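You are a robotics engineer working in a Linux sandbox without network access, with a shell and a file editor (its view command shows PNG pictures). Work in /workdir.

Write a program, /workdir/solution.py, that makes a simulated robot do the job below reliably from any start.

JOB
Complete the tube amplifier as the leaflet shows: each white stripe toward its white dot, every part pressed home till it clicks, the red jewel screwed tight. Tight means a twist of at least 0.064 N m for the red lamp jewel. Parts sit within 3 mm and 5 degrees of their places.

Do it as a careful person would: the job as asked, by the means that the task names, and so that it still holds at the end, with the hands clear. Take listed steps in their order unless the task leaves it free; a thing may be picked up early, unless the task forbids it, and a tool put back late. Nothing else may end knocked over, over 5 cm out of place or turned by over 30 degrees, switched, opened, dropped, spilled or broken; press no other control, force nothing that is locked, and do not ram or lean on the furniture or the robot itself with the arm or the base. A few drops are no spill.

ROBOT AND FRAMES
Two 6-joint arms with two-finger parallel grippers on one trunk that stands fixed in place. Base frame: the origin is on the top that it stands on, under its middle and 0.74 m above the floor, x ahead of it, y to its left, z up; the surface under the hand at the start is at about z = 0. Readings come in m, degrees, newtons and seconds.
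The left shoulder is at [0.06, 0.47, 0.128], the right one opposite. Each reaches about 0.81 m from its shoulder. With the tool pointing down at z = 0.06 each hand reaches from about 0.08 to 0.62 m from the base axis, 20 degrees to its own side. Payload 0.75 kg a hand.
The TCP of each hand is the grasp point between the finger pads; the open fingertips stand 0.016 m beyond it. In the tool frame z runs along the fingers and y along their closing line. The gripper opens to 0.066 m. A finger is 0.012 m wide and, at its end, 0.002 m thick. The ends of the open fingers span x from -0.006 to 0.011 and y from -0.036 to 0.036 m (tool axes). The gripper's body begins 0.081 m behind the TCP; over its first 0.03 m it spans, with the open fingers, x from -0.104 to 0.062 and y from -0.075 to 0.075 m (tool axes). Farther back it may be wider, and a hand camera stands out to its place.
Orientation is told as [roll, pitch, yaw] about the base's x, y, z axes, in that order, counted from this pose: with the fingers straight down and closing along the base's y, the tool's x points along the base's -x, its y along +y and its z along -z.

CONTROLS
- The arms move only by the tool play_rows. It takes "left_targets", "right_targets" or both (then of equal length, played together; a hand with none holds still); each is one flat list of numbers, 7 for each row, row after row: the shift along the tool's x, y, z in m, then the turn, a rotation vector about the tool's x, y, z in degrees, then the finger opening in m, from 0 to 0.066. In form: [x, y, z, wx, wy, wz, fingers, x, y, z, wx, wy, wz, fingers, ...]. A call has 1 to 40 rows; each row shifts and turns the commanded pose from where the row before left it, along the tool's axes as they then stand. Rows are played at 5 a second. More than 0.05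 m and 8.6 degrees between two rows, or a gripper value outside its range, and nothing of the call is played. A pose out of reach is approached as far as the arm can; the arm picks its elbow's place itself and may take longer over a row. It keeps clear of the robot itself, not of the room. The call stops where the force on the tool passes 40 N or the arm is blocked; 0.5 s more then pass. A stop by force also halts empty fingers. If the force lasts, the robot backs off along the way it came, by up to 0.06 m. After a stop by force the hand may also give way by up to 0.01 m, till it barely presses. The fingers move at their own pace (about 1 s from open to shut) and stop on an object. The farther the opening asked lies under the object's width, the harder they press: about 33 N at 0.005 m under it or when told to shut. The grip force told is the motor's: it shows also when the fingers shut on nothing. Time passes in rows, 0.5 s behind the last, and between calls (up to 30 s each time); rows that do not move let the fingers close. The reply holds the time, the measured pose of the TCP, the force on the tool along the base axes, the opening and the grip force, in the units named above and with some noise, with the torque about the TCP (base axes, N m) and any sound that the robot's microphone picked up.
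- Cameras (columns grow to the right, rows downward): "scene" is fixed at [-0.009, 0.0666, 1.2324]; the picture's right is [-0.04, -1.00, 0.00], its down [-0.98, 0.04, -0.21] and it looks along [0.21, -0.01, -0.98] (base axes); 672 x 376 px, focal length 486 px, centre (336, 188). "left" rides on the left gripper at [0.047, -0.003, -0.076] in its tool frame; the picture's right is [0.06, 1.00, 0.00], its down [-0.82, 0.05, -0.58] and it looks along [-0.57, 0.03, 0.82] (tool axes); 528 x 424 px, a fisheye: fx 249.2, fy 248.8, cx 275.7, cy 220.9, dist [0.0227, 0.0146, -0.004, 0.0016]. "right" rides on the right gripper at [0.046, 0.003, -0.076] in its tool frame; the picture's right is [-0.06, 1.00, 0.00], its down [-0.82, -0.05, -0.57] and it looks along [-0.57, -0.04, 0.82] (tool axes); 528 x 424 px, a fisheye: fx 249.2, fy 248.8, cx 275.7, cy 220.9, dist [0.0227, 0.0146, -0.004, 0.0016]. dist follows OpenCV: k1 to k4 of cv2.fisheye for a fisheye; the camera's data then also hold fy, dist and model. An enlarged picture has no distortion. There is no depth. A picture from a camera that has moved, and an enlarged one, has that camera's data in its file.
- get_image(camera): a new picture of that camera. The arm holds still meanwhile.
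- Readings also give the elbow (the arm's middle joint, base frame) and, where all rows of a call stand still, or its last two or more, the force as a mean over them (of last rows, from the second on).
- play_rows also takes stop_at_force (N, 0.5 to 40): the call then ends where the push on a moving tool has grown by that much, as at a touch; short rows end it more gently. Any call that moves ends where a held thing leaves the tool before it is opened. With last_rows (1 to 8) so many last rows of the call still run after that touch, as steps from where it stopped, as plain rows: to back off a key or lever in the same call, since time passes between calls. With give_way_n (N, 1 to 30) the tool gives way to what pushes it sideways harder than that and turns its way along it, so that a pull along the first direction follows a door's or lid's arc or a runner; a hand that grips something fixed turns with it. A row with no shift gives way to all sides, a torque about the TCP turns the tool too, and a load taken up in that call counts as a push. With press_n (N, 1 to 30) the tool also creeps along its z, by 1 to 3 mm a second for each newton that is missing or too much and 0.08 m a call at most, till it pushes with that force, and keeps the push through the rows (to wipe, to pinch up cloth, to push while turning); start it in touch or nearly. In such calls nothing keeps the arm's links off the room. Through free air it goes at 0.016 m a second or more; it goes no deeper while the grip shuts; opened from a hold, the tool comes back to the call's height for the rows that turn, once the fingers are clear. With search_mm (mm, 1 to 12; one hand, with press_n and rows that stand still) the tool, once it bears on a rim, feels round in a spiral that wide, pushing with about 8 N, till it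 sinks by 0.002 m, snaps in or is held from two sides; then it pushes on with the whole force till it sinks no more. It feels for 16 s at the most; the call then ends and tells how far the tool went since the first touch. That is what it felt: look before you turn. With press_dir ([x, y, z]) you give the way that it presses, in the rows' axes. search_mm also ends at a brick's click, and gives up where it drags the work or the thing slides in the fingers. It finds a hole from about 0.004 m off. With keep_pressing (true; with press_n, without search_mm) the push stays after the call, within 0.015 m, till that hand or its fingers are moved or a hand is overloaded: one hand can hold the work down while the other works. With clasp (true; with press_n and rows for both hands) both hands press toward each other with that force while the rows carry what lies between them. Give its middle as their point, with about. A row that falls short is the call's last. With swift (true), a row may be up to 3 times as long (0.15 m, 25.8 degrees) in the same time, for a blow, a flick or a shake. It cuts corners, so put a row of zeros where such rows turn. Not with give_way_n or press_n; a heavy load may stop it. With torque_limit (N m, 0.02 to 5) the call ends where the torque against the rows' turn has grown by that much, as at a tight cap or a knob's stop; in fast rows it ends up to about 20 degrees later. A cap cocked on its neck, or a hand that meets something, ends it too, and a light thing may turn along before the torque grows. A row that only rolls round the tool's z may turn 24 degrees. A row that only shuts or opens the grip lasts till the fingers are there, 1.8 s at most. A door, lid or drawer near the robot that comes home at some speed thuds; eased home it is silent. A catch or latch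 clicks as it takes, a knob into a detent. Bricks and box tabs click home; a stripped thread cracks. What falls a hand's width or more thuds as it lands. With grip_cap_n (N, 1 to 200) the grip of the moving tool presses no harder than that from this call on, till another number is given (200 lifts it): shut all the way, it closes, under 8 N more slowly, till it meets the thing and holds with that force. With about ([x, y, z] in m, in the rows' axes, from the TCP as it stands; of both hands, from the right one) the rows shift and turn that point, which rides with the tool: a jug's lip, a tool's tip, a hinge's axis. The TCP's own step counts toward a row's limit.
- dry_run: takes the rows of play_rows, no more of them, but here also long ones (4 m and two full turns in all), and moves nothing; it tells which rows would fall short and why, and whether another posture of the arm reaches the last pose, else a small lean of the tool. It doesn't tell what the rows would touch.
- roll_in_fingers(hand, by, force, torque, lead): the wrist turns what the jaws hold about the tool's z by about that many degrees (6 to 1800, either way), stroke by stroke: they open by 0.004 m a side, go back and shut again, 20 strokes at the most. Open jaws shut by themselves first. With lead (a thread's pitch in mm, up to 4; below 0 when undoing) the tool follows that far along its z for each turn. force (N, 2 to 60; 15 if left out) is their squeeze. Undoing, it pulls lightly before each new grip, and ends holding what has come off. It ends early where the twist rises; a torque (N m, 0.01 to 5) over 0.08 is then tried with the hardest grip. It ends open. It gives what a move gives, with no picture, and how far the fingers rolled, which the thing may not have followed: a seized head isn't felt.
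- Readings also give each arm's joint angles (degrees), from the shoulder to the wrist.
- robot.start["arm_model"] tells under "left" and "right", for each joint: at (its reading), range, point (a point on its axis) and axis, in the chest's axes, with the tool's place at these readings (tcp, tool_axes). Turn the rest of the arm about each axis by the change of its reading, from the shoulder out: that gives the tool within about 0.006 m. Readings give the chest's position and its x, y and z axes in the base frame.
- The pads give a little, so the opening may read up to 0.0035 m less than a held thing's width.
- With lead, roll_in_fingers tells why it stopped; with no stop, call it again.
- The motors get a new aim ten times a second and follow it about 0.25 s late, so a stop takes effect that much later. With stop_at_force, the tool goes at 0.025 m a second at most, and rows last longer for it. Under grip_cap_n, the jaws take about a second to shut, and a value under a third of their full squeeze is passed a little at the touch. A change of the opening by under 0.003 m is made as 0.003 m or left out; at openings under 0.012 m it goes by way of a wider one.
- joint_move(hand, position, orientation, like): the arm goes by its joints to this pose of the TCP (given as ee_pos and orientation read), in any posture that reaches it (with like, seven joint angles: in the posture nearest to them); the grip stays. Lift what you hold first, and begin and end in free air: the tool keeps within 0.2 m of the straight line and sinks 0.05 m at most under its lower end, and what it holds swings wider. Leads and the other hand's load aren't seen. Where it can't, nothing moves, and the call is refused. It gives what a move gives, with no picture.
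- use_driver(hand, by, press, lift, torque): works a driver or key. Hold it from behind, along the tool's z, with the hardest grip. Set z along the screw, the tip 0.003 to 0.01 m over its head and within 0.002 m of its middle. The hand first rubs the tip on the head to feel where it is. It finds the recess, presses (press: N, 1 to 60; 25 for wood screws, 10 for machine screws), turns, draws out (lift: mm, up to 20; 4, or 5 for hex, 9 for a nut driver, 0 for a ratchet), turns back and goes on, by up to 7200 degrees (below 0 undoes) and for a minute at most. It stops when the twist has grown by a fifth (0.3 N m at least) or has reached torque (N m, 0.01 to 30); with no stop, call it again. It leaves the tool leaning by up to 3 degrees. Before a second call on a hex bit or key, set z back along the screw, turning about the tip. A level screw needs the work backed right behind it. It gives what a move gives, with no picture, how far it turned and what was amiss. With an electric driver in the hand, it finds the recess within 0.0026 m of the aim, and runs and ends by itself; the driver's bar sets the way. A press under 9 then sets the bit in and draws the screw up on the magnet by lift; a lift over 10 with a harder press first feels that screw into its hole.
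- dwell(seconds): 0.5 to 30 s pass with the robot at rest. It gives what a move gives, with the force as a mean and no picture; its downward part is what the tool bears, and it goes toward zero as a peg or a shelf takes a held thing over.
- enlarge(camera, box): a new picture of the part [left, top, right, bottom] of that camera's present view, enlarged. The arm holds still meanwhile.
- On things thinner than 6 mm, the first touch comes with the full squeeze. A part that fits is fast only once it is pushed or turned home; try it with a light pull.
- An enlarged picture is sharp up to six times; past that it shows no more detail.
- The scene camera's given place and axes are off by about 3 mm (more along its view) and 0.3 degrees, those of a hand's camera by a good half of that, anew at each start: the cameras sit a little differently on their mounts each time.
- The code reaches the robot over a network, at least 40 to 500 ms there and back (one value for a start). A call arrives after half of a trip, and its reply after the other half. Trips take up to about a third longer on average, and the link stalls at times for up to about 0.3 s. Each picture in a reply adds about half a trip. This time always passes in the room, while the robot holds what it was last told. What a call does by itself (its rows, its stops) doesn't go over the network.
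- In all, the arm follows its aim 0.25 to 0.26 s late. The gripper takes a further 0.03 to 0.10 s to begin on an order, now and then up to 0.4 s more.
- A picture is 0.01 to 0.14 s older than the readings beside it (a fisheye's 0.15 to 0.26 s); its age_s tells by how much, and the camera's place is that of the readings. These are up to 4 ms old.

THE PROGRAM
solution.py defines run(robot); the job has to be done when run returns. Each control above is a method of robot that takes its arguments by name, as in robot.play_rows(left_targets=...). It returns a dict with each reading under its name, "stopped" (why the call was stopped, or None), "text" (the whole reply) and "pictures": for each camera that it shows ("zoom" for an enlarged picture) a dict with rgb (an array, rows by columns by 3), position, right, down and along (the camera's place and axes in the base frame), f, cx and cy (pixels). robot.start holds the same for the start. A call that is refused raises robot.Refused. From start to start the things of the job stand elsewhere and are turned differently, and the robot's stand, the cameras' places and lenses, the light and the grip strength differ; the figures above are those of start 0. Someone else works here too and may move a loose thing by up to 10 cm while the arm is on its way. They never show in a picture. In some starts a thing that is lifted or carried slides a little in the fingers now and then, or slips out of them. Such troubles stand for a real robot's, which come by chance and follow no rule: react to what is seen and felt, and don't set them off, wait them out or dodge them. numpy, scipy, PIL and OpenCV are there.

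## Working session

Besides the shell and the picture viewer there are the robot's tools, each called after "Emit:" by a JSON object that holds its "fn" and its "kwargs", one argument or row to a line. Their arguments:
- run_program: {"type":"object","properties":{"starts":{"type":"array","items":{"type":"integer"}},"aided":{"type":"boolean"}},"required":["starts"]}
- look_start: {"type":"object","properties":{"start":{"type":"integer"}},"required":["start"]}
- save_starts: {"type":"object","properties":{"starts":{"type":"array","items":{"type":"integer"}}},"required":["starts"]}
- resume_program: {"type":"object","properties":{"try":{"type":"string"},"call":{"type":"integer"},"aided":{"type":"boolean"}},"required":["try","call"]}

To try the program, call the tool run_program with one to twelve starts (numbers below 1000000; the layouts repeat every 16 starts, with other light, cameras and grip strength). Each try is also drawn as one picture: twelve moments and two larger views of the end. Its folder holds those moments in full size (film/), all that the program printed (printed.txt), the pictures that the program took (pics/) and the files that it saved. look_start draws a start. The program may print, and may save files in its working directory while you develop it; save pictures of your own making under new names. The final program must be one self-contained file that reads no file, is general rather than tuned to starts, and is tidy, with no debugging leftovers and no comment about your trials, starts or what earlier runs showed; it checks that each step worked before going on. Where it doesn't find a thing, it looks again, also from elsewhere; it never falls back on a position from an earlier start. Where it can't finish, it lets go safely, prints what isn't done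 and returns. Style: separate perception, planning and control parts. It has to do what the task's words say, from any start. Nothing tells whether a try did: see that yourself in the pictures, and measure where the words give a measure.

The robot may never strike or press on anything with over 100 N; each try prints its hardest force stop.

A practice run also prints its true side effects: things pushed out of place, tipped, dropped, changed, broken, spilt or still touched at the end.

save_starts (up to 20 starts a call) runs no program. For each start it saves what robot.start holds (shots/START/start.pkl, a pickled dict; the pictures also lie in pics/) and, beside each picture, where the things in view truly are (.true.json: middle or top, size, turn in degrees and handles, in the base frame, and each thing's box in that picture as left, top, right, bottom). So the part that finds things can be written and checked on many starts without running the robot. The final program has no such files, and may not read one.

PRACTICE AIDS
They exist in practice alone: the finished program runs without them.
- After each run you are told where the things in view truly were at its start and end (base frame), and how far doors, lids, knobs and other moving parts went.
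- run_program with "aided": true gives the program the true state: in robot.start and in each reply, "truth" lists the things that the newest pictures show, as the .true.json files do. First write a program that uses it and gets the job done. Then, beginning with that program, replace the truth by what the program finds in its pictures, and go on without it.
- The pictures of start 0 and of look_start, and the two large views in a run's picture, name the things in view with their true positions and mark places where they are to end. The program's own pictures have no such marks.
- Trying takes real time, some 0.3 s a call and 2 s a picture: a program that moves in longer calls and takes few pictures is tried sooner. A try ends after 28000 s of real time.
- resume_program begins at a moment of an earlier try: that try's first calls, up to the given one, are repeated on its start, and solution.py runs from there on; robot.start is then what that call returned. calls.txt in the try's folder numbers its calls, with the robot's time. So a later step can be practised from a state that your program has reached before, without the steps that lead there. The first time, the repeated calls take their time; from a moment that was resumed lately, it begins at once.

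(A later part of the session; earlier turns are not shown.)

```bash
cd /workdir; ls; wc -l src/*
```

```text
data
dev
pics
runs
shots
solution.py
src
src_ctx4
src_ctx5
start0
    30 src/s0_head.py
   188 src/s1_geometry.py
   126 src/s2_job.py
   133 src/s3_kinematics.py
   105 src/s3b_body.py
   186 src/s4_view.py
   246 src/s5_parts.py
   210 src/s5b_search.py
    64 src/s5c_obstacles.py
   424 src/s6_plan.py
   302 src/s7_arm.py
   188 src/s8_observe.py
   395 src/s9_steps.py
  2597 total
```

```bash
cd /workdir; cat src/s9_steps.py
```

```text
# ======================================================================================
# Control: the steps of the assembly
# ======================================================================================

ATTEMPTS, PECKS, GOOD_SEATING, POOR_SEATING = 14, 7, 3.0, 5.0
HARDEST_PUSH, STROKES, SCREWING_GRIP, FULL_GRIP = 36, 36, 20, 200


class Assembler:
    """Takes the parts home one by one, and checks each step."""

    def __init__(self, cell, observer):
        self.cell, self.observer, self.scene, self.planner = cell, observer, cell.scene, cell.planner
        self.heard, self.done, self.lost_at, self.surveys = cell.heard, set(), None, 0

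    def left_to_do(self):
        return [seat for seat in SEATS if seat not in self.done]

    def holder(self):
        return next((arm for arm in self.cell.arms if arm.held), None)

    def assemble(self):
        """Fill the seats in their order, starting over where a step fails."""
        attempts = Counter()
        while self.left_to_do():
            seat = self.left_to_do()[0]
            attempts[seat] += 1
            if attempts[seat] > ATTEMPTS:
                raise Failed(f"{seat.name}: given up after {ATTEMPTS} attempts")
            self.heard.clear()
            try:
                self.prepare(seat, attempts[seat])
                self.fill(seat)
            except (Failed, self.cell.robot.Refused) as error:
                print(f"{seat.name}: {error}")
                if isinstance(error, Lost):
                    self.lost_at = error.place
            if seat.kind is SHIELD and self.heard["pop"]:
                self.free_tube_under(seat)

    def prepare(self, seat, attempt):
        """Look for what was lost, and clear the hands and the seat of what does not belong there. When
        attempts keep failing, look for the chassis anew, or give up the grasp."""
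        if self.lost_at is not None:
            area, self.lost_at = area_round(self.lost_at, 0.14), None
            self.observer.survey(area)
        if attempt % 3 == 0:
            self.observer.follow_chassis(next(arm for arm in self.cell.arms if not arm.held))
        needed = None if seat in self.scene.seated else seat.kind
        holder = self.holder()
        if holder and (holder.held.kind is not needed or self.scene.in_the_way(seat) or attempt % 5 == 0):
            self.put_down(holder)
        for part in self.scene.in_the_way(seat):
            arm = self.take(next(each for each in self.left_to_do() if each.kind is part.kind), [part])
            if part.kind is not needed or self.scene.in_the_way(seat):
                self.put_down(arm)

    def fill(self, seat):
        if seat not in self.scene.seated:
            self.insert(self.regrasp_for(self.holder() or self.take(seat), seat), seat)
        if seat.kind is JEWEL:
            self.screw_tight(seat)
        elif seat not in self.done:
            self.press_on_top(seat)
        self.done.add(seat)

    def unseat(self, seat):
        """Count the seat's part as a loose one again."""
        self.scene.loose.append(replace(self.scene.seated.pop(seat), score=1.0, lift=seat.entry + HOVER))
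        self.done.discard(seat)

    def free_tube_under(self, seat):
        """A shield has pried its tube loose. So it must come off, and the tube must be pressed home again."""
        self.done -= {tube for tube in SEATS if tube.kind is SMALL_TUBE and pose_gap(tube.pose, seat.pose)[0] < 0.01}
        if seat in self.scene.seated:
            self.unseat(seat)

    def clear_hands(self):
        """Set down what is still held, and take both arms away from the work."""
        for arm in self.cell.arms:
            for _ in range(3):
                with suppress(Failed, self.cell.robot.Refused):
                    if arm.held:
                        self.put_down(arm)
                    self.cell.park(arm)

    # ---- picking up

    def choose(self, seat, parts):
        """The one of the parts that is best to take for the seat, and the move to take it."""
        for tight in (False, True):
            moves = [(self.planner.pick(arm, part, seat, tight), part) for part in parts for arm in self.cell.arms]
            rated = [(move.cost + 3 * part.count_in(self.scene.letdowns) - 10 * min(part.score, SURE_SCORE), move, part)
                     for move, part in moves if move]
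            if rated:
                return min(rated, key=lambda item: item[0])[1:]
        self.surveys += 1
        self.observer.survey(swing=(12, -12, 6, -6)[self.surveys % 4])
        raise Failed(f"no {seat.kind.name} was seen where a hand can take it")

    def take(self, seat, parts=None):
        """Pick up a loose part for the seat and return the arm that holds it."""
        move, part = self.choose(seat, parts or [part for part in self.scene.loose if part.kind is seat.kind])
        try:
            move = self.approach(move, part, seat)
            self.close_on(move.arm, part, move.pose)
        except Failed:
            self.scene.letdowns.append(copy(part))
            self.planner.failed_moves.append(move)
            raise
        self.scene.loose.remove(part)
        self.lift(move.arm, part.lift)
        self.heard.clear()
        if part.lift < APPROACH:
            move.arm.glide(backed_off(move.pose, APPROACH))
        return move.arm

    def approach(self, move, part, seat):
        """Go to a loose part and look at it from close by. Returns the move as it then should be."""
        arm = move.arm
        for _ in range(2):
            self.cell.make_way(arm, move.pose, backed_off(move.pose, APPROACH))
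            arm.set_fingers(move.opening)
            self.cell.travel(arm, backed_off(move.pose, APPROACH))
            if not self.observer.confirm(arm, part):
                raise Lost(f"the {part.kind.name} is not where it was seen", part.middle)
            move = self.planner.pick(arm, part, seat) or self.planner.pick(arm, part, seat, tight=True) or move
            shift, turn = pose_gap(backed_off(move.pose, APPROACH), arm.pose())
            if shift < 0.02 and turn < rad(16):
                break
        else:
            self.cell.travel(arm, backed_off(move.pose, APPROACH))
        arm.set_fingers(move.opening)
        return move

    @staticmethod
    def close_on(arm, part, pose):
        """Slide the open fingers round a part and shut them."""
        arm.glide(backed_off(pose, 0.035))
        arm.settle(backed_off(pose, 0.035), 1.5 * MM, 2)
        arm.glide(backed_off(pose, 0.003), 0.008, free=False)
        if arm.miss(backed_off(pose, 0.003)) < 6 * MM:
            arm.glide(pose, free=False)
            arm.settle(pose, 3 * MM, 2)
        opening = arm.opening
        if arm.miss(pose) < 4 * MM:
            arm.set_fingers(0.0)
            if arm.grips(part.kind):
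                arm.hold(part)
                arm.grip = centred_in_fingers(part.kind, arm.grip)
                return
        arm.set_fingers(opening)
        arm.glide(backed_off(pose, APPROACH))
        raise Lost(f"the fingers did not get round the {part.kind.name}", part.middle)

    def lift(self, arm, height):
        """Raise the held part straight up. What sticks is pulled harder and harder, and at last let go."""
        start = arm.pose()
        arm.glide(shifted(start, 0.009 * UP), free=False)
        for _ in range(14):
            if arm.height_over(start) > 0.003:
                arm.glide(shifted(start, UP * max(height, 0.012)), 0.007, free=False)
                return
            if arm.push() < -HARDEST_PUSH or arm.lean(-3)["stopped"]:
                break
        arm.relax()
        self.scene.loose.append(self.let_go(arm, open_for(arm.held.kind, 0.01), APPROACH))
        raise Failed("the part does not come free")

    # ---- changing the grasp

    def regrasp_for(self, arm, seat):
        """Pass the part on or set it down till a hand holds it so that it can go home."""
        for _ in range(5):
            move = self.planner.seating(arm, seat)
            if move and move.cost < GOOD_SEATING:
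                return arm
            moves = self.planner.handover(arm, seat)
            if move and move.cost < (moves[0].cost if moves else POOR_SEATING):
                return arm
            if moves:
                arm = self.hand_over(*moves)
            else:
                self.put_down(arm)
                arm = self.take(seat)
        raise Failed(f"no way was found to hold the {seat.kind.name} for its seat")

    def hand_over(self, give, take):
        """Pass the held part to the other hand. Returns the arm that then holds it."""
        giver, taker = give.arm, take.arm
        grasp = inverse(give.pose @ giver.grip) @ take.pose
        self.cell.make_way(giver, give.pose)
        self.cell.travel(giver, give.pose)
        taker.set_fingers(take.opening)
        before = giver.carried().pose
        self.cell.travel(taker, backed_off(before @ grasp, APPROACH))
        seen = self.observer.measure_held(giver)
        if pointing(seen) @ pointing(before) < 0.9:
            return giver
        unrolled = frame(axes_from(pointing(seen), axes(before)[:, 0]), place(seen))
        try:
            self.close_on(taker, replace(giver.held, pose=seen), unrolled @ grasp)
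        except Lost as error:
            raise Failed(error) from error
        self.let_go(giver, open_for(giver.held.kind), APPROACH)
        self.observer.measure_held(taker)
        return taker

    def put_down(self, arm):
        move = self.planner.put_down(arm)
        if move is None:
            raise Failed(f"there is no free place for the {arm.held.kind.name}")
        self.cell.make_way(arm, move.pose)
        self.cell.travel(arm, shifted(move.pose, 0.03 * UP))
        arm.glide(shifted(move.pose, -0.001 * UP), 0.006, free=False)
        self.scene.loose.append(replace(arm.carried(), lift=Part.lift))
        self.let_go(arm, move.opening, APPROACH)

    @staticmethod
    def let_go(arm, opening, distance):
        part, arm.held = arm.carried(), None
        arm.set_fingers(opening)
        arm.glide(backed_off(arm.pose(), distance), 0.008, free=False)
        return part

    # ---- seating

    def watch(self, arm):
        """Bring the other hand's camera to where it sees the part at this arm's fingers."""
        spotter = self.cell.other(arm)
        view = self.planner.watch(spotter, arm)
        if view is None:
            raise Failed("the other hand cannot get a view of the seat")
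        spotter.set_fingers(WIDE_OPEN)
        self.cell.travel(spotter, view.pose)

    def line_up(self, arm, seat):
        """Hold the part over its seat, upright and with the stripe toward the dot. Tells whether the
        grasp allows that."""
        part, watched = arm.held, False
        for look in range(8):
            move = self.planner.seating(arm, seat)
            if move is None:
                return False
            arm.carried().roll_to(arm.pose() @ inverse(move.pose) @ seat.pose)
            arm.hold(part)
            hover = shifted(move.pose, UP * (seat.entry + HOVER))
            if arm.miss(hover) > 0.01:
                if not watched:
                    self.cell.make_way(arm, hover)
                self.cell.travel(arm, hover)
            arm.settle(hover, 1.5 * MM, 2)
            if not watched or self.cell.parked(self.cell.other(arm)):
                self.watch(arm)
                watched = True
            before = arm.grip
            self.observer.measure_held(arm, CLEAR_STRIPE - 0.03 * max(0, look - 3))
            shift, turn = pose_gap(before, arm.grip)
            if (part.roll_known or part.kind.stripe is None) and shift < 4 * MM and turn < rad(12):
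                return True
        raise Failed(f"the stripe of the {part.kind.name} was not found")

    def insert(self, arm, seat):
        """Take the held part home and let go of it. If it does not go in, it is drawn out again."""
        if not self.line_up(arm, seat):
            arm = self.regrasp_for(arm, seat)
            if not self.line_up(arm, seat):
                raise Failed(f"the {seat.kind.name} cannot go home in this grasp")
        home = seat.pose @ inverse(arm.grip)
        try:
            self.feel_in(arm, seat, home)
            self.press(arm, seat.push)
            if self.heard["pop"] or not (self.heard["snap"] or seat.kind.stands):
                raise Failed(f"the {seat.kind.name} did not click home")
        except Failed:
            if arm.held:
                self.lift(arm, seat.entry + HOVER - arm.height_over(home))
            raise
        if self.heard["snap"]:
            self.done.add(seat)
        self.scene.seated[seat] = self.let_go(arm, open_for(seat.kind, 0.01), 0.045)
        self.check(arm, seat)

    def feel_in(self, arm, seat, home):
        """Lower the part gently till it rests deep in its seat. Where it is caught higher up, it is
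        raised and tried again a little to the side."""
        caught = seat.entry
        for peck in range(PECKS):
            aim = shifted(home, seat.play * np.sqrt(max(peck - 1, 0) / (PECKS - 2)) * level_directions(2.4 * peck))
            clear = seat.entry - caught < 0.02
            arm.poise(shifted(aim, UP * ((seat.entry if clear else caught) + 0.004)), 8 if clear else 1)
            arm.sink(aim)
            caught = arm.height_over(aim)
            if caught < seat.deep or self.heard["pop"]:
                return
        raise Failed(f"the {seat.kind.name} did not go into its seat")

    def press(self, arm, limit):
        """Bear down harder and harder till something is heard, the push is at its limit or the grip slips."""
        start = arm.pose()
        for _ in range(12):
            if self.heard or arm.push() > limit - 1 or arm.height_over(start) < -0.005:
                break
            if arm.lean(np.clip(0.8 * (limit - arm.push()), 2, 4))["stopped"]:
                break
        arm.relax()

    def press_on_top(self, seat):
        """Press a part that stands in its seat home with the fingertips."""
        move = self.planner.top_press(seat)
        if move is None:
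            raise Failed(f"there is no room to press the {seat.kind.name}")
        arm = move.arm
        self.cell.make_way(arm, move.pose)
        arm.set_fingers(move.opening)
        self.cell.travel(arm, shifted(move.pose, 0.02 * UP))
        arm.poise(shifted(move.pose, 0.007 * UP), 3)
        arm.sink(move.pose)
        if arm.height_over(move.pose) < seat.deep:
            self.press(arm, HARDEST_PUSH)
        arm.glide(shifted(move.pose, 0.03 * UP), free=False)
        if not self.heard["snap"]:
            self.unseat(seat)
            raise Failed(f"the {seat.kind.name} did not click home")

    def check(self, arm, seat):
        """See that the part that was just let go stands in its seat, with its stripe toward the dot."""
        part = self.scene.seated[seat]
        for _ in range(2):
            score = self.observer.measure_at_rest(part, arm)
            if part.kind.stripe is None:
                part.roll_to(seat.pose)
            shift, turn = pose_gap(part.pose, seat.pose)
            if score > 0.25 and shift < seat.deep and turn < rad(6 if seat.kind is JEWEL else 4.5):
                return
        self.unseat(seat)
        raise Failed(f"the {part.kind.name} does not sit right")

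    # ---- screwing

    def screw_tight(self, seat):
        """Turn the jewel stroke by stroke till it is down and stands up to the twist twice running."""
        plan = self.planner.stroke(seat)
        if plan is None:
            raise Failed("there is no room to turn the jewel")
        (arm, poses), opening = plan, open_for(seat.kind, 0.01)
        self.cell.make_way(arm, *poses)
        arm.set_fingers(opening)
        self.cell.travel(arm, backed_off(poses[0], 0.03))
        arm.limit_grip(SCREWING_GRIP)
        try:
            stalls = 0
            for _ in range(STROKES):
                stalls = stalls + 1 if self.stroke(arm, seat, poses, opening) else 0
                if stalls == 2:
                    break
        finally:
            arm.set_fingers(opening)
            arm.limit_grip(FULL_GRIP)
            arm.glide(backed_off(arm.pose(), 0.045), 0.008, free=False)
        jewel = self.scene.seated[seat]
        self.observer.measure_at_rest(jewel, arm)
        if stalls < 2 or place(jewel.pose)[2] > place(seat.pose)[2] + 2.3 * MM:
            raise Failed("the jewel is not tight yet")

    @staticmethod
    def stroke(arm, seat, poses, opening):
        """Grip, turn and let go. Tells whether the twist stopped the turn at its very start."""
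        if arm.adrift:
            arm.anchor()
        arm.glide(poses[0], 0.008, free=False)
        arm.settle(poses[0], 1.5 * MM, 2)
        arm.set_fingers(0.0)
        if not arm.grips(seat.kind):
            raise Failed(f"the fingers did not get round the {seat.kind.name}")
        reply = arm.follow(arm.kin.joints_for(poses[1:]), free=False, torque_limit=2 * JEWEL_TWIST)
        turn = pose_gap(poses[0], arm.pose())[1]
        arm.set_fingers(opening)
        return bool(reply["stopped"]) and turn < rad(12)


def run(robot):
    cell = Cell(robot)
    observer = Observer(cell)
    assembler = Assembler(cell, observer)
    try:
        for arm in cell.arms:
            observer.calibrate(arm)
        observer.first_survey()
        assembler.assemble()
    except (Failed, robot.Refused) as error:
        print(error)
    assembler.clear_hands()
    missing = [seat.name for seat in assembler.left_to_do()]
    print("Not done: " + ", ".join(missing) if missing else "The amplifier is complete.")
```

```bash
cd /workdir; cat src/s7_arm.py
```

```text
# ======================================================================================
# Control: one arm
# ======================================================================================

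COMPLIANCE = np.array([0.105, 0.105, 0.1, 0.7, 0.5, 0.7])  # degrees for each N m
FRICTION_LAG = np.array([0.27, 0.65, 0.45, 0.25, 0.3, 0.35])
NEAR_ENOUGH = np.array([0.025, 0.025, 0.03, 0.07, 0.05, 0.15])
LEAN_GAIN, WIND_UP, TOUCH = 2.3, 0.005, 4.0
CHASSIS_GUESS = (0.35, 0.03)


class Lost(Failed):
    """A part is not where it was taken to be; `place` is where it was last."""

    def __init__(self, message, last_place):
        super().__init__(message)
        self.place = last_place


def sounds_in(reply):
    lines = [line for line in reply["text"].splitlines() if line.startswith("heard")]
    return re.findall(r"snap|pop|crack", " ".join(lines))


class Arm:
    """Moves one arm to true poses in spite of its sag, friction and joint errors."""

    def __init__(self, robot, name, readings, heard):
        self.robot, self.name, self.readings, self.heard = robot, name, readings, heard
        shoulder = np.add(readings["arm_model"][name]["point"][1], readings["chest position"])
        mount = inverse(self.read_pose()) @ picture_pose(readings["pictures"][name])
        self.kin = Kinematics(name, shoulder, mount, CHASSIS_GUESS)
        self.lens = View(readings["pictures"][name], np.eye(4))
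        self.trim, self.opening, self.held, self.grip = np.zeros(6), WIDE_OPEN, None, None
        self.command, self.adrift, self.at_rest = self.resting_command(), True, False

    # ---- state

    def value(self, key):
        return self.readings[f"{self.name}_{key}"]

    def read_pose(self):
        turn = Rotation.from_euler("xyz", self.value("orientation"), degrees=True).as_matrix()
        return frame(turn @ TOOL_DOWN, self.value("ee_pos"))

    def joints(self):
        coarse, fine = np.delete(self.value("joint angles"), 2), self.kin.backward(self.read_pose())
        return fine if np.abs(fine - coarse).max() < 0.5 else coarse

    def pose(self):
        return self.kin.correction(self.joints()) @ self.read_pose()

    def gap(self):
        return round(float(self.value("finger_gap")), 3)

    def grips(self, kind):
        return -4.5 * MM < self.gap() - kind.width < 3.5 * MM

    def hold(self, part):
        """Note that the part, at its present pose, rides with the tool."""
        self.held, self.grip = part, inverse(self.pose()) @ part.pose

    def carried(self):
        self.held.pose = self.pose() @ self.grip
        return self.held

    def cargo(self):
        return part_balls(self.held.kind, self.grip) if self.held else np.zeros((0, 4))

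    def balls(self):
        return np.r_[hand_balls(self.gap()), self.cargo()]

    def solids(self, loaded=True):
        return arm_solids(self.kin, self.joints(), self.gap()) + (self.carried().solids() if loaded and self.held else [])

    # ---- talking to the robot

    def call(self, control, **arguments):
        reply = getattr(self.robot, control)(**arguments)
        self.readings.update(reply)
        self.heard.update(sounds_in(reply))
        self.at_rest = False
        if reply["stopped"]:
            self.command, self.adrift = self.resting_command(), True
        if self.held and self.opening == 0 and self.gap() < 0.6 * self.held.kind.width:
            part, self.held = self.carried(), None
            raise Lost(f"the {part.kind.name} slipped out of the fingers", part.middle)
        return reply

    def play(self, commands, **options):
        """Play commanded poses as rows."""
        for first in range(0, len(commands), 40):
            rows = []
            for command in commands[first:first + 40]:
                step = inverse(self.command) @ command
                rows += [*place(step), *np.degrees(rot_vector(axes(step))), self.opening]
                self.command = command
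            reply = self.call("play_rows", **{self.name + "_targets": [float(v) for v in rows]}, **options)
            if reply["stopped"]:
                break
        return reply

    def anchor(self):
        """Make the commanded pose known exactly again."""
        command = self.resting_command()
        angles = Rotation.from_matrix(axes(command) @ TOOL_DOWN).as_euler("xyz", degrees=True)
        reply = self.call("joint_move", hand=self.name, position=place(command).tolist(),
                          orientation=angles.tolist(), like=np.insert(self.joints(), 2, 0).tolist())
        if not reply["stopped"]:
            self.command, self.adrift = command, False

    def set_fingers(self, opening):
        if opening != self.opening:
            self.opening = opening
            for _ in range(3):
                self.play([self.command])
                if self.value("finger_force") > 5 if opening == 0 else abs(self.gap() - opening) < 0.0035:
                    break

    def limit_grip(self, force):
        self.play([self.command], grip_cap_n=force)

    # ---- moving

    def aim(self, joints):
        """The commanded joint angles at which the arm hangs at these readings."""
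        return joints - COMPLIANCE * self.kin.gravity_torques(joints) + self.trim

    def resting_command(self):
        return self.kin.forward(self.aim(self.joints()))

    def commands_through(self, aims):
        """Commanded poses that lead through commanded joint angles, linear in the joints."""
        here, commands = self.kin.backward(self.command), []
        for goal in aims:
            count = int(np.abs(goal - here).max() / 20) + 1
            while True:
                poses = np.r_[[commands[-1] if commands else self.command],
                              self.kin.forward(np.linspace(here, goal, count + 1)[1:])]
                shifts, turns = pose_gap(poses[:-1], poses[1:])
                excess = max(shifts.max() / 0.045, turns.max() / rad(8.3))
                if excess <= 1:
                    break
                count = max(count + 1, int(count * excess))
            here, commands = goal, commands + list(poses[1:])
        return commands

    def follow(self, waypoints, free=True, **options):
        """Go through joint readings, leading each joint by its friction. In free air, what is
        left over at the end corrects the next moves."""
        aims, reached = [], self.joints()
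        for joints in waypoints:
            way = np.sign(joints - reached) * (np.abs(joints - reached) > NEAR_ENOUGH)
            aims.append(self.aim(joints) + FRICTION_LAG * way)
            reached = np.where(way, joints, reached)
        reply = self.play(self.commands_through(aims), **options)
        if reply["stopped"] and free:
            raise Failed(f"the {self.name} arm was stopped: {reply['stopped']}")
        if free:
            self.trim = np.clip(self.trim + 0.3 * np.abs(way) * (reached - self.joints()), -0.8, 0.8)
        return reply

    def glide(self, pose, step=0.012, free=True):
        """Go to a pose in a straight line."""
        joints = self.kin.joints_for(straight_line(self.pose(), pose, step))
        if self.kin.room(joints).min() < -4 or np.abs(np.diff(np.r_[[self.joints()], joints], axis=0)).max() > 40:
            raise Failed(f"the {self.name} arm cannot go straight on")
        return self.follow(joints, free)

    def miss(self, pose):
        """How far the fingertips and the ends of the held part are from where this pose puts them."""
        points = np.r_[[[0, 0.015, FINGER_TIP], [0, -0.015, FINGER_TIP]], self.cargo()[:, :3]]
        return length(transform(self.pose(), points) - transform(pose, points)).max()

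    def settle(self, pose, tolerance, tries=4):
        """Creep up on a nearby pose; every move ends a little differently."""
        for _ in range(tries):
            if self.miss(pose) > tolerance:
                self.glide(pose)

    def height_over(self, pose):
        return place(self.pose())[2] - place(pose)[2]

    # ---- feeling and pressing

    def foot_error(self, pose):
        """Where the held part's foot, or else the fingertips, are against where this pose puts them."""
        foot = place(self.grip) if self.held else PAD + UP * FINGER_TIP
        return transform(self.pose(), foot) - transform(pose, foot)

    def poise(self, pose, tries):
        """Come down to a pose from just above it, again and again till the foot is right over its place."""
        for attempt in range(tries):
            self.glide(shifted(pose, 0.007 * UP), free=False)
            self.glide(pose, free=False)
            error = self.foot_error(pose)
            if length(error * [1, 1, 0.15]) < (0.45 + 0.05 * attempt) * MM:
                return
            self.command, self.adrift = shifted(self.command, 0.4 * error), True

    def sink(self, pose):
        """Creep on down toward a pose till the tool touches something. Creeping has none of a move's
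        scatter, and it is steered so that the foot stays over its place."""
        while True:
            start = self.pose()
            goal = self.kin.joints_for(shifted(start, -self.foot_error(pose) * [1, 1, 0] - 0.015 * UP))
            aim = self.kin.backward(self.command) + self.aim(goal) - self.aim(self.joints())
            way = unit(place(inverse(self.command) @ self.kin.forward(aim)))
            self.play([self.command] * 5, press_n=TOUCH, press_dir=way.tolist())
            sunk = -self.height_over(start)
            touches = sunk < 0.4 * MM
            self.command, self.adrift = self.command @ frame(position=way * (WIND_UP if touches else sunk)), True
            if touches or self.height_over(pose) < -0.004:
                return

    def lean(self, force):
        """Bear down with about this many newtons more, without pushing to the side."""
        joints = self.joints()
        levers = (place(self.kin.true_pose(joints + 0.01 * np.eye(6))) - place(self.kin.true_pose(joints))) / rad(0.01)
        aim = self.kin.backward(self.command) - LEAN_GAIN * COMPLIANCE * force * levers[:, 2]
        return self.play(self.commands_through([aim]))

    def push(self):
        return self.value("force")[2]

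    def relax(self):
        """Stop bearing on anything."""
        self.play(self.commands_through([self.aim(self.joints())]))

    # ---- pictures

    def picture(self, box=None):
        if not self.at_rest:
            self.call("dwell", seconds=0.5)
            self.at_rest = True
        if box is None:
            picture = self.robot.get_image(camera=self.name)["pictures"][self.name]
        else:
            picture = self.robot.enlarge(camera=self.name, box=[int(v) for v in box])["pictures"]["zoom"]
        return View(picture, self.kin.camera_pose(self.joints(), picture_pose(picture)))

    def eye(self):
        return place(self.pose() @ self.kin.camera_in_tool())

    def close_up(self, points, margin=12):
        """An enlarged picture that takes in the given points."""
        pixels = self.lens.project(points, self.pose() @ self.kin.camera_in_tool())
        half = np.clip(np.ptp(pixels, axis=0).max() / 2 + margin, 44, 150)
        middle = np.clip((pixels.min(0) + pixels.max(0)) / 2, half, self.lens.size - half)
        return self.picture([*(middle - half), *(middle + half)])


# ======================================================================================
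# Control: both arms in the scene
# ======================================================================================

class Cell:
    """Takes the arms from place to place without touching anything."""

    def __init__(self, robot):
        readings, self.heard = dict(robot.start), Counter()
        self.robot, self.arms = robot, [Arm(robot, name, readings, self.heard) for name in SIDES]
        self.scene = Scene([TABLE] + CHASSIS + FITTINGS + BOARD)
        self.planner = Planner(self.scene, self.arms)
        self.other = self.planner.other

    def travel_to_joints(self, arm, goal):
        """Go to joint angles, with the other arm making way if need be."""
        for _ in range(3):
            if arm.adrift:
                with suppress(self.robot.Refused):
                    arm.anchor()
            route = self.planner.path(arm, goal)
            if route is None and not self.parked(self.other(arm)) and goal is not PARKED:
                self.park(self.other(arm))
                route = self.planner.path(arm, goal)
            if route is None:
                raise Failed(f"there is no free way for the {arm.name} arm")
            arm.follow(np.repeat(route, 2, 0)[:-1])
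            if np.abs(arm.joints() - goal).max() < 2.5:
                return
            arm.adrift = True
        raise Failed(f"the {arm.name} arm does not get to its place")

    def travel(self, arm, pose):
        self.travel_to_joints(arm, arm.kin.joints_for(pose))

    @staticmethod
    def parked(arm):
        return np.abs(arm.joints() - PARKED).max() < 3

    def park(self, arm):
        if not self.parked(arm):
            self.travel_to_joints(arm, PARKED)

    def make_way(self, arm, *poses):
        """Park the other arm if it stands near where this one is to go."""
        other = self.other(arm)
        if self.planner.gaps(arm, np.stack(poses)[None], arm.balls(), other.solids())[0] < 0.025:
            self.park(other)
```

```bash
cd /workdir; cat src/s8_observe.py; cat src/s2_job.py
```

```text
# ======================================================================================
# Control: moving the cameras to see
# ======================================================================================

# Views of the chassis: the hand's yaw, tilt and lean in degrees, its distance, and the y it looks at.
CALIBRATION_VIEWS = [(0, -15, 0, 0.24, 0.08), (50, -10, 0, 0.22, 0.1), (100, -25, 10, 0.24, 0.03),
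                     (-40, -10, 25, 0.24, 0.1), (40, -35, -25, 0.26, 0.08), (0, 15, 0, 0.22, 0.12),
                     (90, -55, 0, 0.27, 0.0), (20, -50, 20, 0.24, -0.02)]
# Arcs round the shoulder from which the table is surveyed: radius, the hand's tilt and yaw, headings.
SURVEY_ARCS = [(0.18, 0, 0, (-50, 0, 48, 95)), (0.31, 0, 0, (88, 55, 15, -25)),
               (0.41, 3, 0, (-5, 22, 50, 76)), (0.54, 20, 168, (68, 47, 26))]
SURVEY_BOXES = [(106, 0, 276, 170), (276, 0, 446, 170)]
ENOUGH_MARKS, CLEAR_STRIPE, BETWEEN_ARMS = 110, 0.3, 1.5 * MM


def calibration_poses(kin):
    for yaw, tilt, lean, distance, y in CALIBRATION_VIEWS:
        rotation = rot_z(kin.side * rad(yaw)) @ rot_y(rad(tilt)) @ rot_x(kin.side * rad(lean)) @ TOOL_DOWN
        eye = [-0.03, -kin.side * y, DECK] - rotation @ [-0.3, 0, 0.95] * distance
        yield frame(rotation, eye - rotation @ place(kin.mount))


def survey_poses(kin, swing):
    for radius, tilt, yaw, headings in SURVEY_ARCS:
        for heading in headings:
            turn = rot_z(kin.side * rad(heading + swing))
            rotation = turn @ rot_y(-rad(tilt)) @ rot_z(kin.side * rad(yaw)) @ TOOL_DOWN
            eye = kin.true_shoulder * [1, 1, 0] + turn @ [radius, 0, 0.35]
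            yield frame(rotation, eye - rotation @ place(kin.mount))


def area_round(point, reach):
    return np.clip([point[:2] - reach, point[:2] + reach], *TABLE_AREA)


def centred_in_fingers(kind, grip):
    """The pose in the tool frame that a part takes when the flat pads shut on it."""
    axis, middle = pointing(grip) * [1, 0, 1], transform(grip, kind.middle) * [1, 0, 1]
    rotation = axes_from(axis, axes(grip)[:, 0])
    return frame(rotation, middle - rotation @ kind.middle)


class Observer:
    """Takes pictures and keeps the scene up to date."""

    def __init__(self, cell):
        self.cell, self.scene, self.planner = cell, cell.scene, cell.planner

    def calibrate(self, arm):
        """Find the chassis, and fit the arm's errors to views of it from several sides."""
        kin = arm.kin
        for y in (0.16, 0.06, 0.22):
            self.cell.travel(arm, frame(TOOL_DOWN, (-0.08, -kin.side * y, 0.27)))
            if self.sight_chassis(arm, (0.1, 0.22), rad(np.arange(-16, 17, 4)), 6):
                break
        else:
            raise Failed("the chassis was not found")
        for pose in calibration_poses(kin):
            if kin.room(kin.joints_for(pose)) > 0:
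                self.cell.travel(arm, pose)
                self.sight_chassis(arm, (0.016, 0.016), rad([-3, 0, 3]), 2)
        self.cell.park(arm)
        if len(kin.sightings) < 5:
            raise Failed("the chassis showed in too few pictures")

    @staticmethod
    def sight_chassis(arm, reach, turns, count):
        view = arm.picture()
        pose, weights, met = find_chassis(view, reach, turns, count, ANY_WAY)
        if met >= ENOUGH_MARKS:
            arm.kin.learn(arm.joints(), view.read_pose, pose, weights)
        return met >= ENOUGH_MARKS

    def follow_chassis(self, arm):
        """Allow for the board having slid on the table."""
        self.cell.park(self.cell.other(arm))
        slides = []
        for pose in calibration_poses(arm.kin):
            if len(slides) < 3 and self.planner.can_stand(arm, pose):
                self.cell.travel(arm, pose)
                view = arm.picture()
                view.blinds = self.scene.on_deck() + arm.solids()[2:]
                seen, _, met = find_chassis(view, (0.024, 0.024), rad([-4, -2, 0, 2, 4]), 4, LEVEL_ONLY)
                if met >= ENOUGH_MARKS / 3:
                    slide = seen @ inverse(view.pose)
                    slides.append([*transform(slide, DECK_MIDDLE)[:2], rot_vector(axes(slide))[2]])
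        if len(slides) == 3:
            x, y, turn = np.median(slides, 0)
            for each in self.cell.arms:
                each.kin.allow_for(frame(rot_z(turn), (x, y, 0)))

    # ---- the table

    def tour(self, area, swing):
        """Take each arm in turn to the places from which the area shows."""
        spots = np.c_[grid(*np.linspace(*area, 4).T * 0.6 + area.mean(0)[:, None] * 0.4), np.zeros(16)]
        for arm in self.cell.arms:
            self.cell.park(arm)
        for arm in self.cell.arms:
            for pose in survey_poses(arm.kin, swing):
                pixels = arm.lens.project(spots, pose @ arm.kin.mount)
                useful = area is TABLE_AREA or within(np.array([SURVEY_BOXES[0][:2], SURVEY_BOXES[1][2:]]), pixels).any()
                if useful and self.planner.can_stand(arm, pose):
                    self.cell.travel(arm, pose)
                    yield arm
            self.cell.park(arm)

    def first_survey(self):
        """Find the parts, and whatever else stands on the table."""
        self.scene.fixed += stand_solids([arm.kin for arm in self.cell.arms])
        views, votes = [], 0
        for arm in self.tour(TABLE_AREA, 0):
            views += [arm.picture(box) for box in SURVEY_BOXES]
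            first = arm.picture()
            arm.play([arm.command @ frame(position=(0, 0.035, 0))])
            votes = votes + filled_voxels(first, arm.picture())
        self.scene.obstacles = find_obstacles(votes, self.scene.fixed)
        self.list_parts(views, TABLE_AREA)

    def survey(self, area=TABLE_AREA, swing=0):
        self.list_parts([arm.picture(box) for arm in self.tour(area, swing) for box in SURVEY_BOXES], area)

    def list_parts(self, views, area):
        scene = self.scene
        scene.loose = [part for part in scene.loose if not within(area, part.middle)]
        elsewhere = scene.parts() + [arm.held for arm in self.cell.arms if arm.held]
        wanted = KIT - Counter(part.kind for part in elsewhere)
        for view in views:
            view.blinds = scene.on_deck()
        for part in find_parts(views, wanted, scene.solids(tight=True), area, scene.letdowns):
            part.pose = come_to_rest(part, views_of(part.middle, views))
            part.note_stripe(views_of(part.middle, views), CLEAR_STRIPE)
            scene.loose.append(part)

    # ---- single parts

    def close_up(self, arm, part, slack=0.0):
        """A picture of the part that knows what stands in front of it."""
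        corners = np.concatenate([solid.corners for solid in part.solids()])
        view = arm.close_up(corners)
        blinds = self.scene.solids(part) + [s for each in self.cell.arms for s in each.solids(loaded=False)]
        view.blinds = [solid for solid in solids_between(blinds, corners, view.eye)
                       if solid.distance(np.stack([view.eye, part.middle])).min() > 0.002
                       and solid.high[2] > corners[:, 2].min() + 0.003]
        view.slack = slack
        return view

    def confirm(self, arm, part):
        """Check from close by that a loose part lies where it was seen, and refine its pose."""
        views = [self.close_up(arm, part)]
        score, pose = best_fit(part.kind, [part.pose, end_for_end(part.kind, part.pose)], views, 4 * MM,
                               doubt(np.eye(3), (1.5, 1.5, 10), (5, 5, 0.7)), shape_score)
        least = 0.36 - 0.03 * min(part.count_in(self.scene.letdowns), 3)
        if score < least or length(transform(pose, part.kind.middle) - part.middle) > 0.008:
            return False
        part.pose = pose
        part.pose = come_to_rest(part, views)
        part.note_stripe(views, CLEAR_STRIPE)
        return True

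    def measure_held(self, arm, clarity=CLEAR_STRIPE):
        """Find how the held part sits in the fingers. Returns its pose as the other hand sees it."""
        arm.grip = centred_in_fingers(arm.held.kind, arm.grip)
        part = arm.carried()
        views = [self.close_up(arm, part), self.close_up(self.cell.other(arm), part, BETWEEN_ARMS)]
        tool = arm.pose()
        spread = doubt(axes(tool), (1.0, 3 if part.kind.short else 8, 1.0), (4, 0.6, 4))
        guesses = [part.pose, end_for_end(part.kind, part.pose)]
        score, pose = best_fit(part.kind, guesses, views, 4 * MM, spread, shape_score)
        if score < SURE_SCORE or surprise(part.kind, pose, part.pose, spread) > 1:
            guesses += [tool @ frame(rot_y(turn), (x, 0, z)) @ arm.grip
                        for turn, x, z in grid(rad([-20, -8, 0, 8, 20]), (-0.005, 0.005), (-0.003, 0.008))]
            score, pose = best_fit(part.kind, guesses, views, 5 * MM, spread, shape_score)
        if score < 0.25:
            raise Failed(f"the {part.kind.name} does not show clearly in the fingers")
        part.pose = pose
        part.note_stripe(views, clarity)
        arm.hold(part)
        return as_seen_in(views[1], part.kind, part.pose)

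    def measure_at_rest(self, part, arm):
        """Refine the pose of a part that was just let go. Returns how well it showed."""
        views = [self.close_up(arm, part), self.close_up(self.cell.other(arm), part, BETWEEN_ARMS)]
        score, part.pose = best_fit(part.kind, [part.pose], views, 3 * MM, score=shape_score)
        part.note_stripe(views, CLEAR_STRIPE)
        return score


# ======================================================================================
# The job: the kit and its parts, measured on the things themselves
# ======================================================================================

BOARD_TOP, DECK = 0.009, 0.057
BOARD_AREA, DECK_AREA = np.array([[-0.152, -0.42], [0.128, 0.42]]), np.array([[-0.105, -0.18], [0.105, 0.18]])
DECK_MIDDLE = np.array([0.0, 0.0, DECK])
CAPACITOR_SOCKETS = [(0.07, y) for y in (-0.011, -0.065)]
OCTAL_SOCKETS = [(-0.004, y) for y in (0.143, 0.077, 0.011, -0.055, -0.136)]
NOVAL_SOCKETS = [(-0.069, y) for y in (0.149, 0.095, 0.041)]
KNOB_SHAFTS = [(-0.066, y) for y in (-0.013, -0.059, -0.105)]
LAMP_POST = (-0.072, -0.157)
CAPACITOR_TOP, OCTAL_TOP, NOVAL_TOP = DECK + 0.012, DECK + 0.0127, DECK + 0.007
SHAFT_TOP, POST_TOP = DECK + 0.015, DECK + 0.0125
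WHITE_DOTS = ([(-0.025, y) for _, y in OCTAL_SOCKETS] + [(-0.088, y) for _, y in NOVAL_SOCKETS]
              + [(-0.084, y) for _, y in KNOB_SHAFTS])


def transformer(right, left, top):
    return Solid(np.r_[grid((0.055, 0.085), (right, left), (DECK, top)),
                       grid((0.042, 0.098), (right + 0.003, left - 0.003), (DECK, top - 0.008))])


def stubs(places, radius, top):
    return [Solid.turned_on_lathe([(0, radius), (top, radius)], at, sides=12) for at in places]


CHASSIS = [Solid.box(*DECK_AREA.T, (0, DECK)), transformer(0.11, 0.172, 0.119),
           transformer(0.034, 0.096, 0.119), transformer(-0.172, -0.1, 0.129)]
FITTINGS = (stubs(CAPACITOR_SOCKETS + OCTAL_SOCKETS, 0.016, OCTAL_TOP) + stubs(NOVAL_SOCKETS, 0.0115, NOVAL_TOP)
            + stubs(KNOB_SHAFTS, 0.003, SHAFT_TOP) + stubs([LAMP_POST], 0.005, POST_TOP))
BOARD = ([Solid.box(*BOARD_AREA.T, (-0.01, BOARD_TOP))]
         + stubs([(0.078, 0.246), (-0.012, 0.246), (-0.012, 0.316), (-0.012, 0.386), (-0.102, 0.386)], 0.02, 0.024)
         + stubs([(-0.102, 0.246), (-0.102, 0.316)], 0.016, 0.022)
         + stubs([(-0.117, y) for y in (-0.244, -0.314, -0.384)], 0.016, 0.018))


def within(area, points):
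    return np.all((points[..., :2] > area[0]) & (points[..., :2] < area[1]), -1)


def ground_height(points):
    """The height of the table, the board or the deck under the points."""
    return np.where(within(DECK_AREA, points), DECK, within(BOARD_AREA, points) * BOARD_TOP)


class Kind:
    """A kind of part: a body round its z axis, with z = 0 at the end that goes in first.

    Sizes are given in millimetres as (height, radius) pairs. `opaque` and `glass` are lists of
    convex outlines; `rims` are the circles that show as edges; `tints` name the colours of some
    stretches of the surface; `stripe` runs along the side that faces the part's x axis. The
    fingers may hold it between the two heights `holds`, where it is `width` wide.
    """

    def __init__(self, name, opaque, glass=(), *, rims, tints, holds, width, stripe=None, stands=False):
        self.name, self.holds, self.width, self.stands = name, np.array(holds) * MM, width * MM, stands
        self.outlines = [np.array(o) * MM for o in (*opaque, *glass)]
        self.solids = [Solid.turned_on_lathe(o, sides=24) for o in self.outlines]
        self.opaque, self.domed = self.solids[:len(opaque)], bool(glass)
        self.rims = np.array(rims) * MM
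        self.tints = {tint: np.array(stretch) * MM for tint, stretch in tints.items()}
        self.stripe = None if stripe is None else np.array(stripe) * MM
        self.height, self.radius = np.concatenate(self.outlines).max(0)
        self.middle, self.short = UP * self.height / 2, self.height < 0.03


OCTAL_BASE, OCTAL_STRIPE = [[(0, 2.8), (1.2, 4), (13, 4)], [(13, 16), (35, 16)]], [(14, 16.2), (33, 16.2)]
CAPACITOR = Kind("blue capacitor", [[(0, 5.1), (1, 6), (11, 6)], [(11, 16), (67, 16)]],
                 rims=[(0, 5.1), (11, 16), (18, 16.2), (20, 16.2), (58, 16.2), (60, 16.2), (67, 16), (67.2, 13.3)],
                 tints={"blue": [(23, 16), (55, 16)]}, holds=(19, 54), width=32)
POWER_TUBE = Kind("black power tube", OCTAL_BASE, [[(35, 14.5), (85, 14.5), (89, 13), (91.3, 10), (93, 4)]],
                  rims=[(13, 16), (35, 16), (45, 13.2), (77.5, 13.2)],
                  tints={"black": [(15, 16), (33, 16)]}, holds=(42, 76), width=29, stripe=OCTAL_STRIPE)
RECTIFIER = Kind("brown rectifier", OCTAL_BASE, [[(35, 17.5), (98, 17.5), (102.5, 15.6), (105.3, 12), (107, 5)]],
                 rims=[(13, 16), (35, 16), (47, 16), (88.5, 16)],
                 tints={"brown": [(15, 16), (33, 16)]}, holds=(43, 88), width=35, stripe=OCTAL_STRIPE)
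SMALL_TUBE = Kind("small tube", [[(6.2, 10.3), (10.2, 10.3)]],
                  [[(10.2, 10.3), (50.5, 10.3), (53.5, 9), (55.3, 6.5), (56.5, 3)]],
                  rims=[(6.2, 10.2), (10.2, 10.2), (17.5, 8.8), (44, 8.8)],
                  tints={"dusky": [(20, 3), (42, 3)], "cream": [(7.2, 10.3), (9.2, 10.3)]},
                  holds=(12, 42), width=20.6, stripe=[(11, 10.6), (28, 10.6)])
SHIELD = Kind("tube shield", [[(0, 13.5), (59.8, 13.5)], [(59.8, 13), (62, 13)]],
              rims=[(0, 13.5), (0, 11.5), (59.9, 13.2), (62, 13), (62, 5.9)],
              tints={"grey": [(4, 13.5), (58, 13.5), (62, 13), (62, 7)]}, holds=(8, 50), width=27, stands=True)
KNOB = Kind("pointer knob", [[(0, 12.9), (15.6, 12.9)], [(15.6, 12.05), (18.9, 12.05)]],
            rims=[(0, 12.9), (0, 3.5), (15.6, 12.9), (18.9, 12.05)],
            tints={"black": [(0, 6), (0, 12.9), (15.6, 12.9), (18.9, 12.05), (18.9, 4)]},
            holds=(9.5, 9.5), width=25.8, stripe=[(19.3, 12), (19.3, 2)], stands=True)
JEWEL = Kind("red jewel", [[(0, 10.2), (13, 10.2)], [(13, 8.5), (15.8, 8), (18.2, 6.6), (20.1, 4.6), (21.3, 2)]],
             rims=[(0, 10.2), (0, 6), (13, 10.2), (13, 8.5)], tints={"red": [(14, 8.5), (18.2, 6.6), (21.3, 2)]},
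             holds=(9.5, 9.5), width=20.2, stands=True)


@dataclass(eq=False)
class Seat:
    """Where a part is at home. On its way down it may be caught from `entry` over home on, and it is
    surely in at `deep`. It is tried up to `play` to the side, and a grip on it bears `push` newtons."""
    name: str
    kind: Kind
    pose: np.ndarray
    entry: float
    deep: float
    play: float
    push: float


def seats(kind, places, above_deck, entry, deep=3.5, play=1.8, push=34):
    """Seats from sizes in millimetres. Every white dot lies on the -x side of its seat."""
    return [Seat(f"{kind.name} {number}" if len(places) > 1 else kind.name, kind,
                 frame(rot_z(np.pi), (x, y, DECK + above_deck * MM)), entry * MM, deep * MM, play * MM, push)
            for number, (x, y) in enumerate(places, 1)]


# In the leaflet's order.
SEATS = (seats(CAPACITOR, CAPACITOR_SOCKETS, 0.8, entry=11.2)
         + seats(POWER_TUBE, OCTAL_SOCKETS[:4], -0.7, entry=13.4)
         + seats(RECTIFIER, OCTAL_SOCKETS[4:], -0.7, entry=13.4)
         + seats(SMALL_TUBE, NOVAL_SOCKETS, 1.7, entry=6.8)
         + seats(SHIELD, NOVAL_SOCKETS, 0.0, entry=58, play=0.7, push=17)
         + seats(KNOB, KNOB_SHAFTS, -0.6, entry=15.5, push=20)
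         + seats(JEWEL, [LAMP_POST], 0.0, entry=12.5, deep=6, push=0))
KIT = Counter(seat.kind for seat in SEATS)
JEWEL_TWIST = 0.064
```

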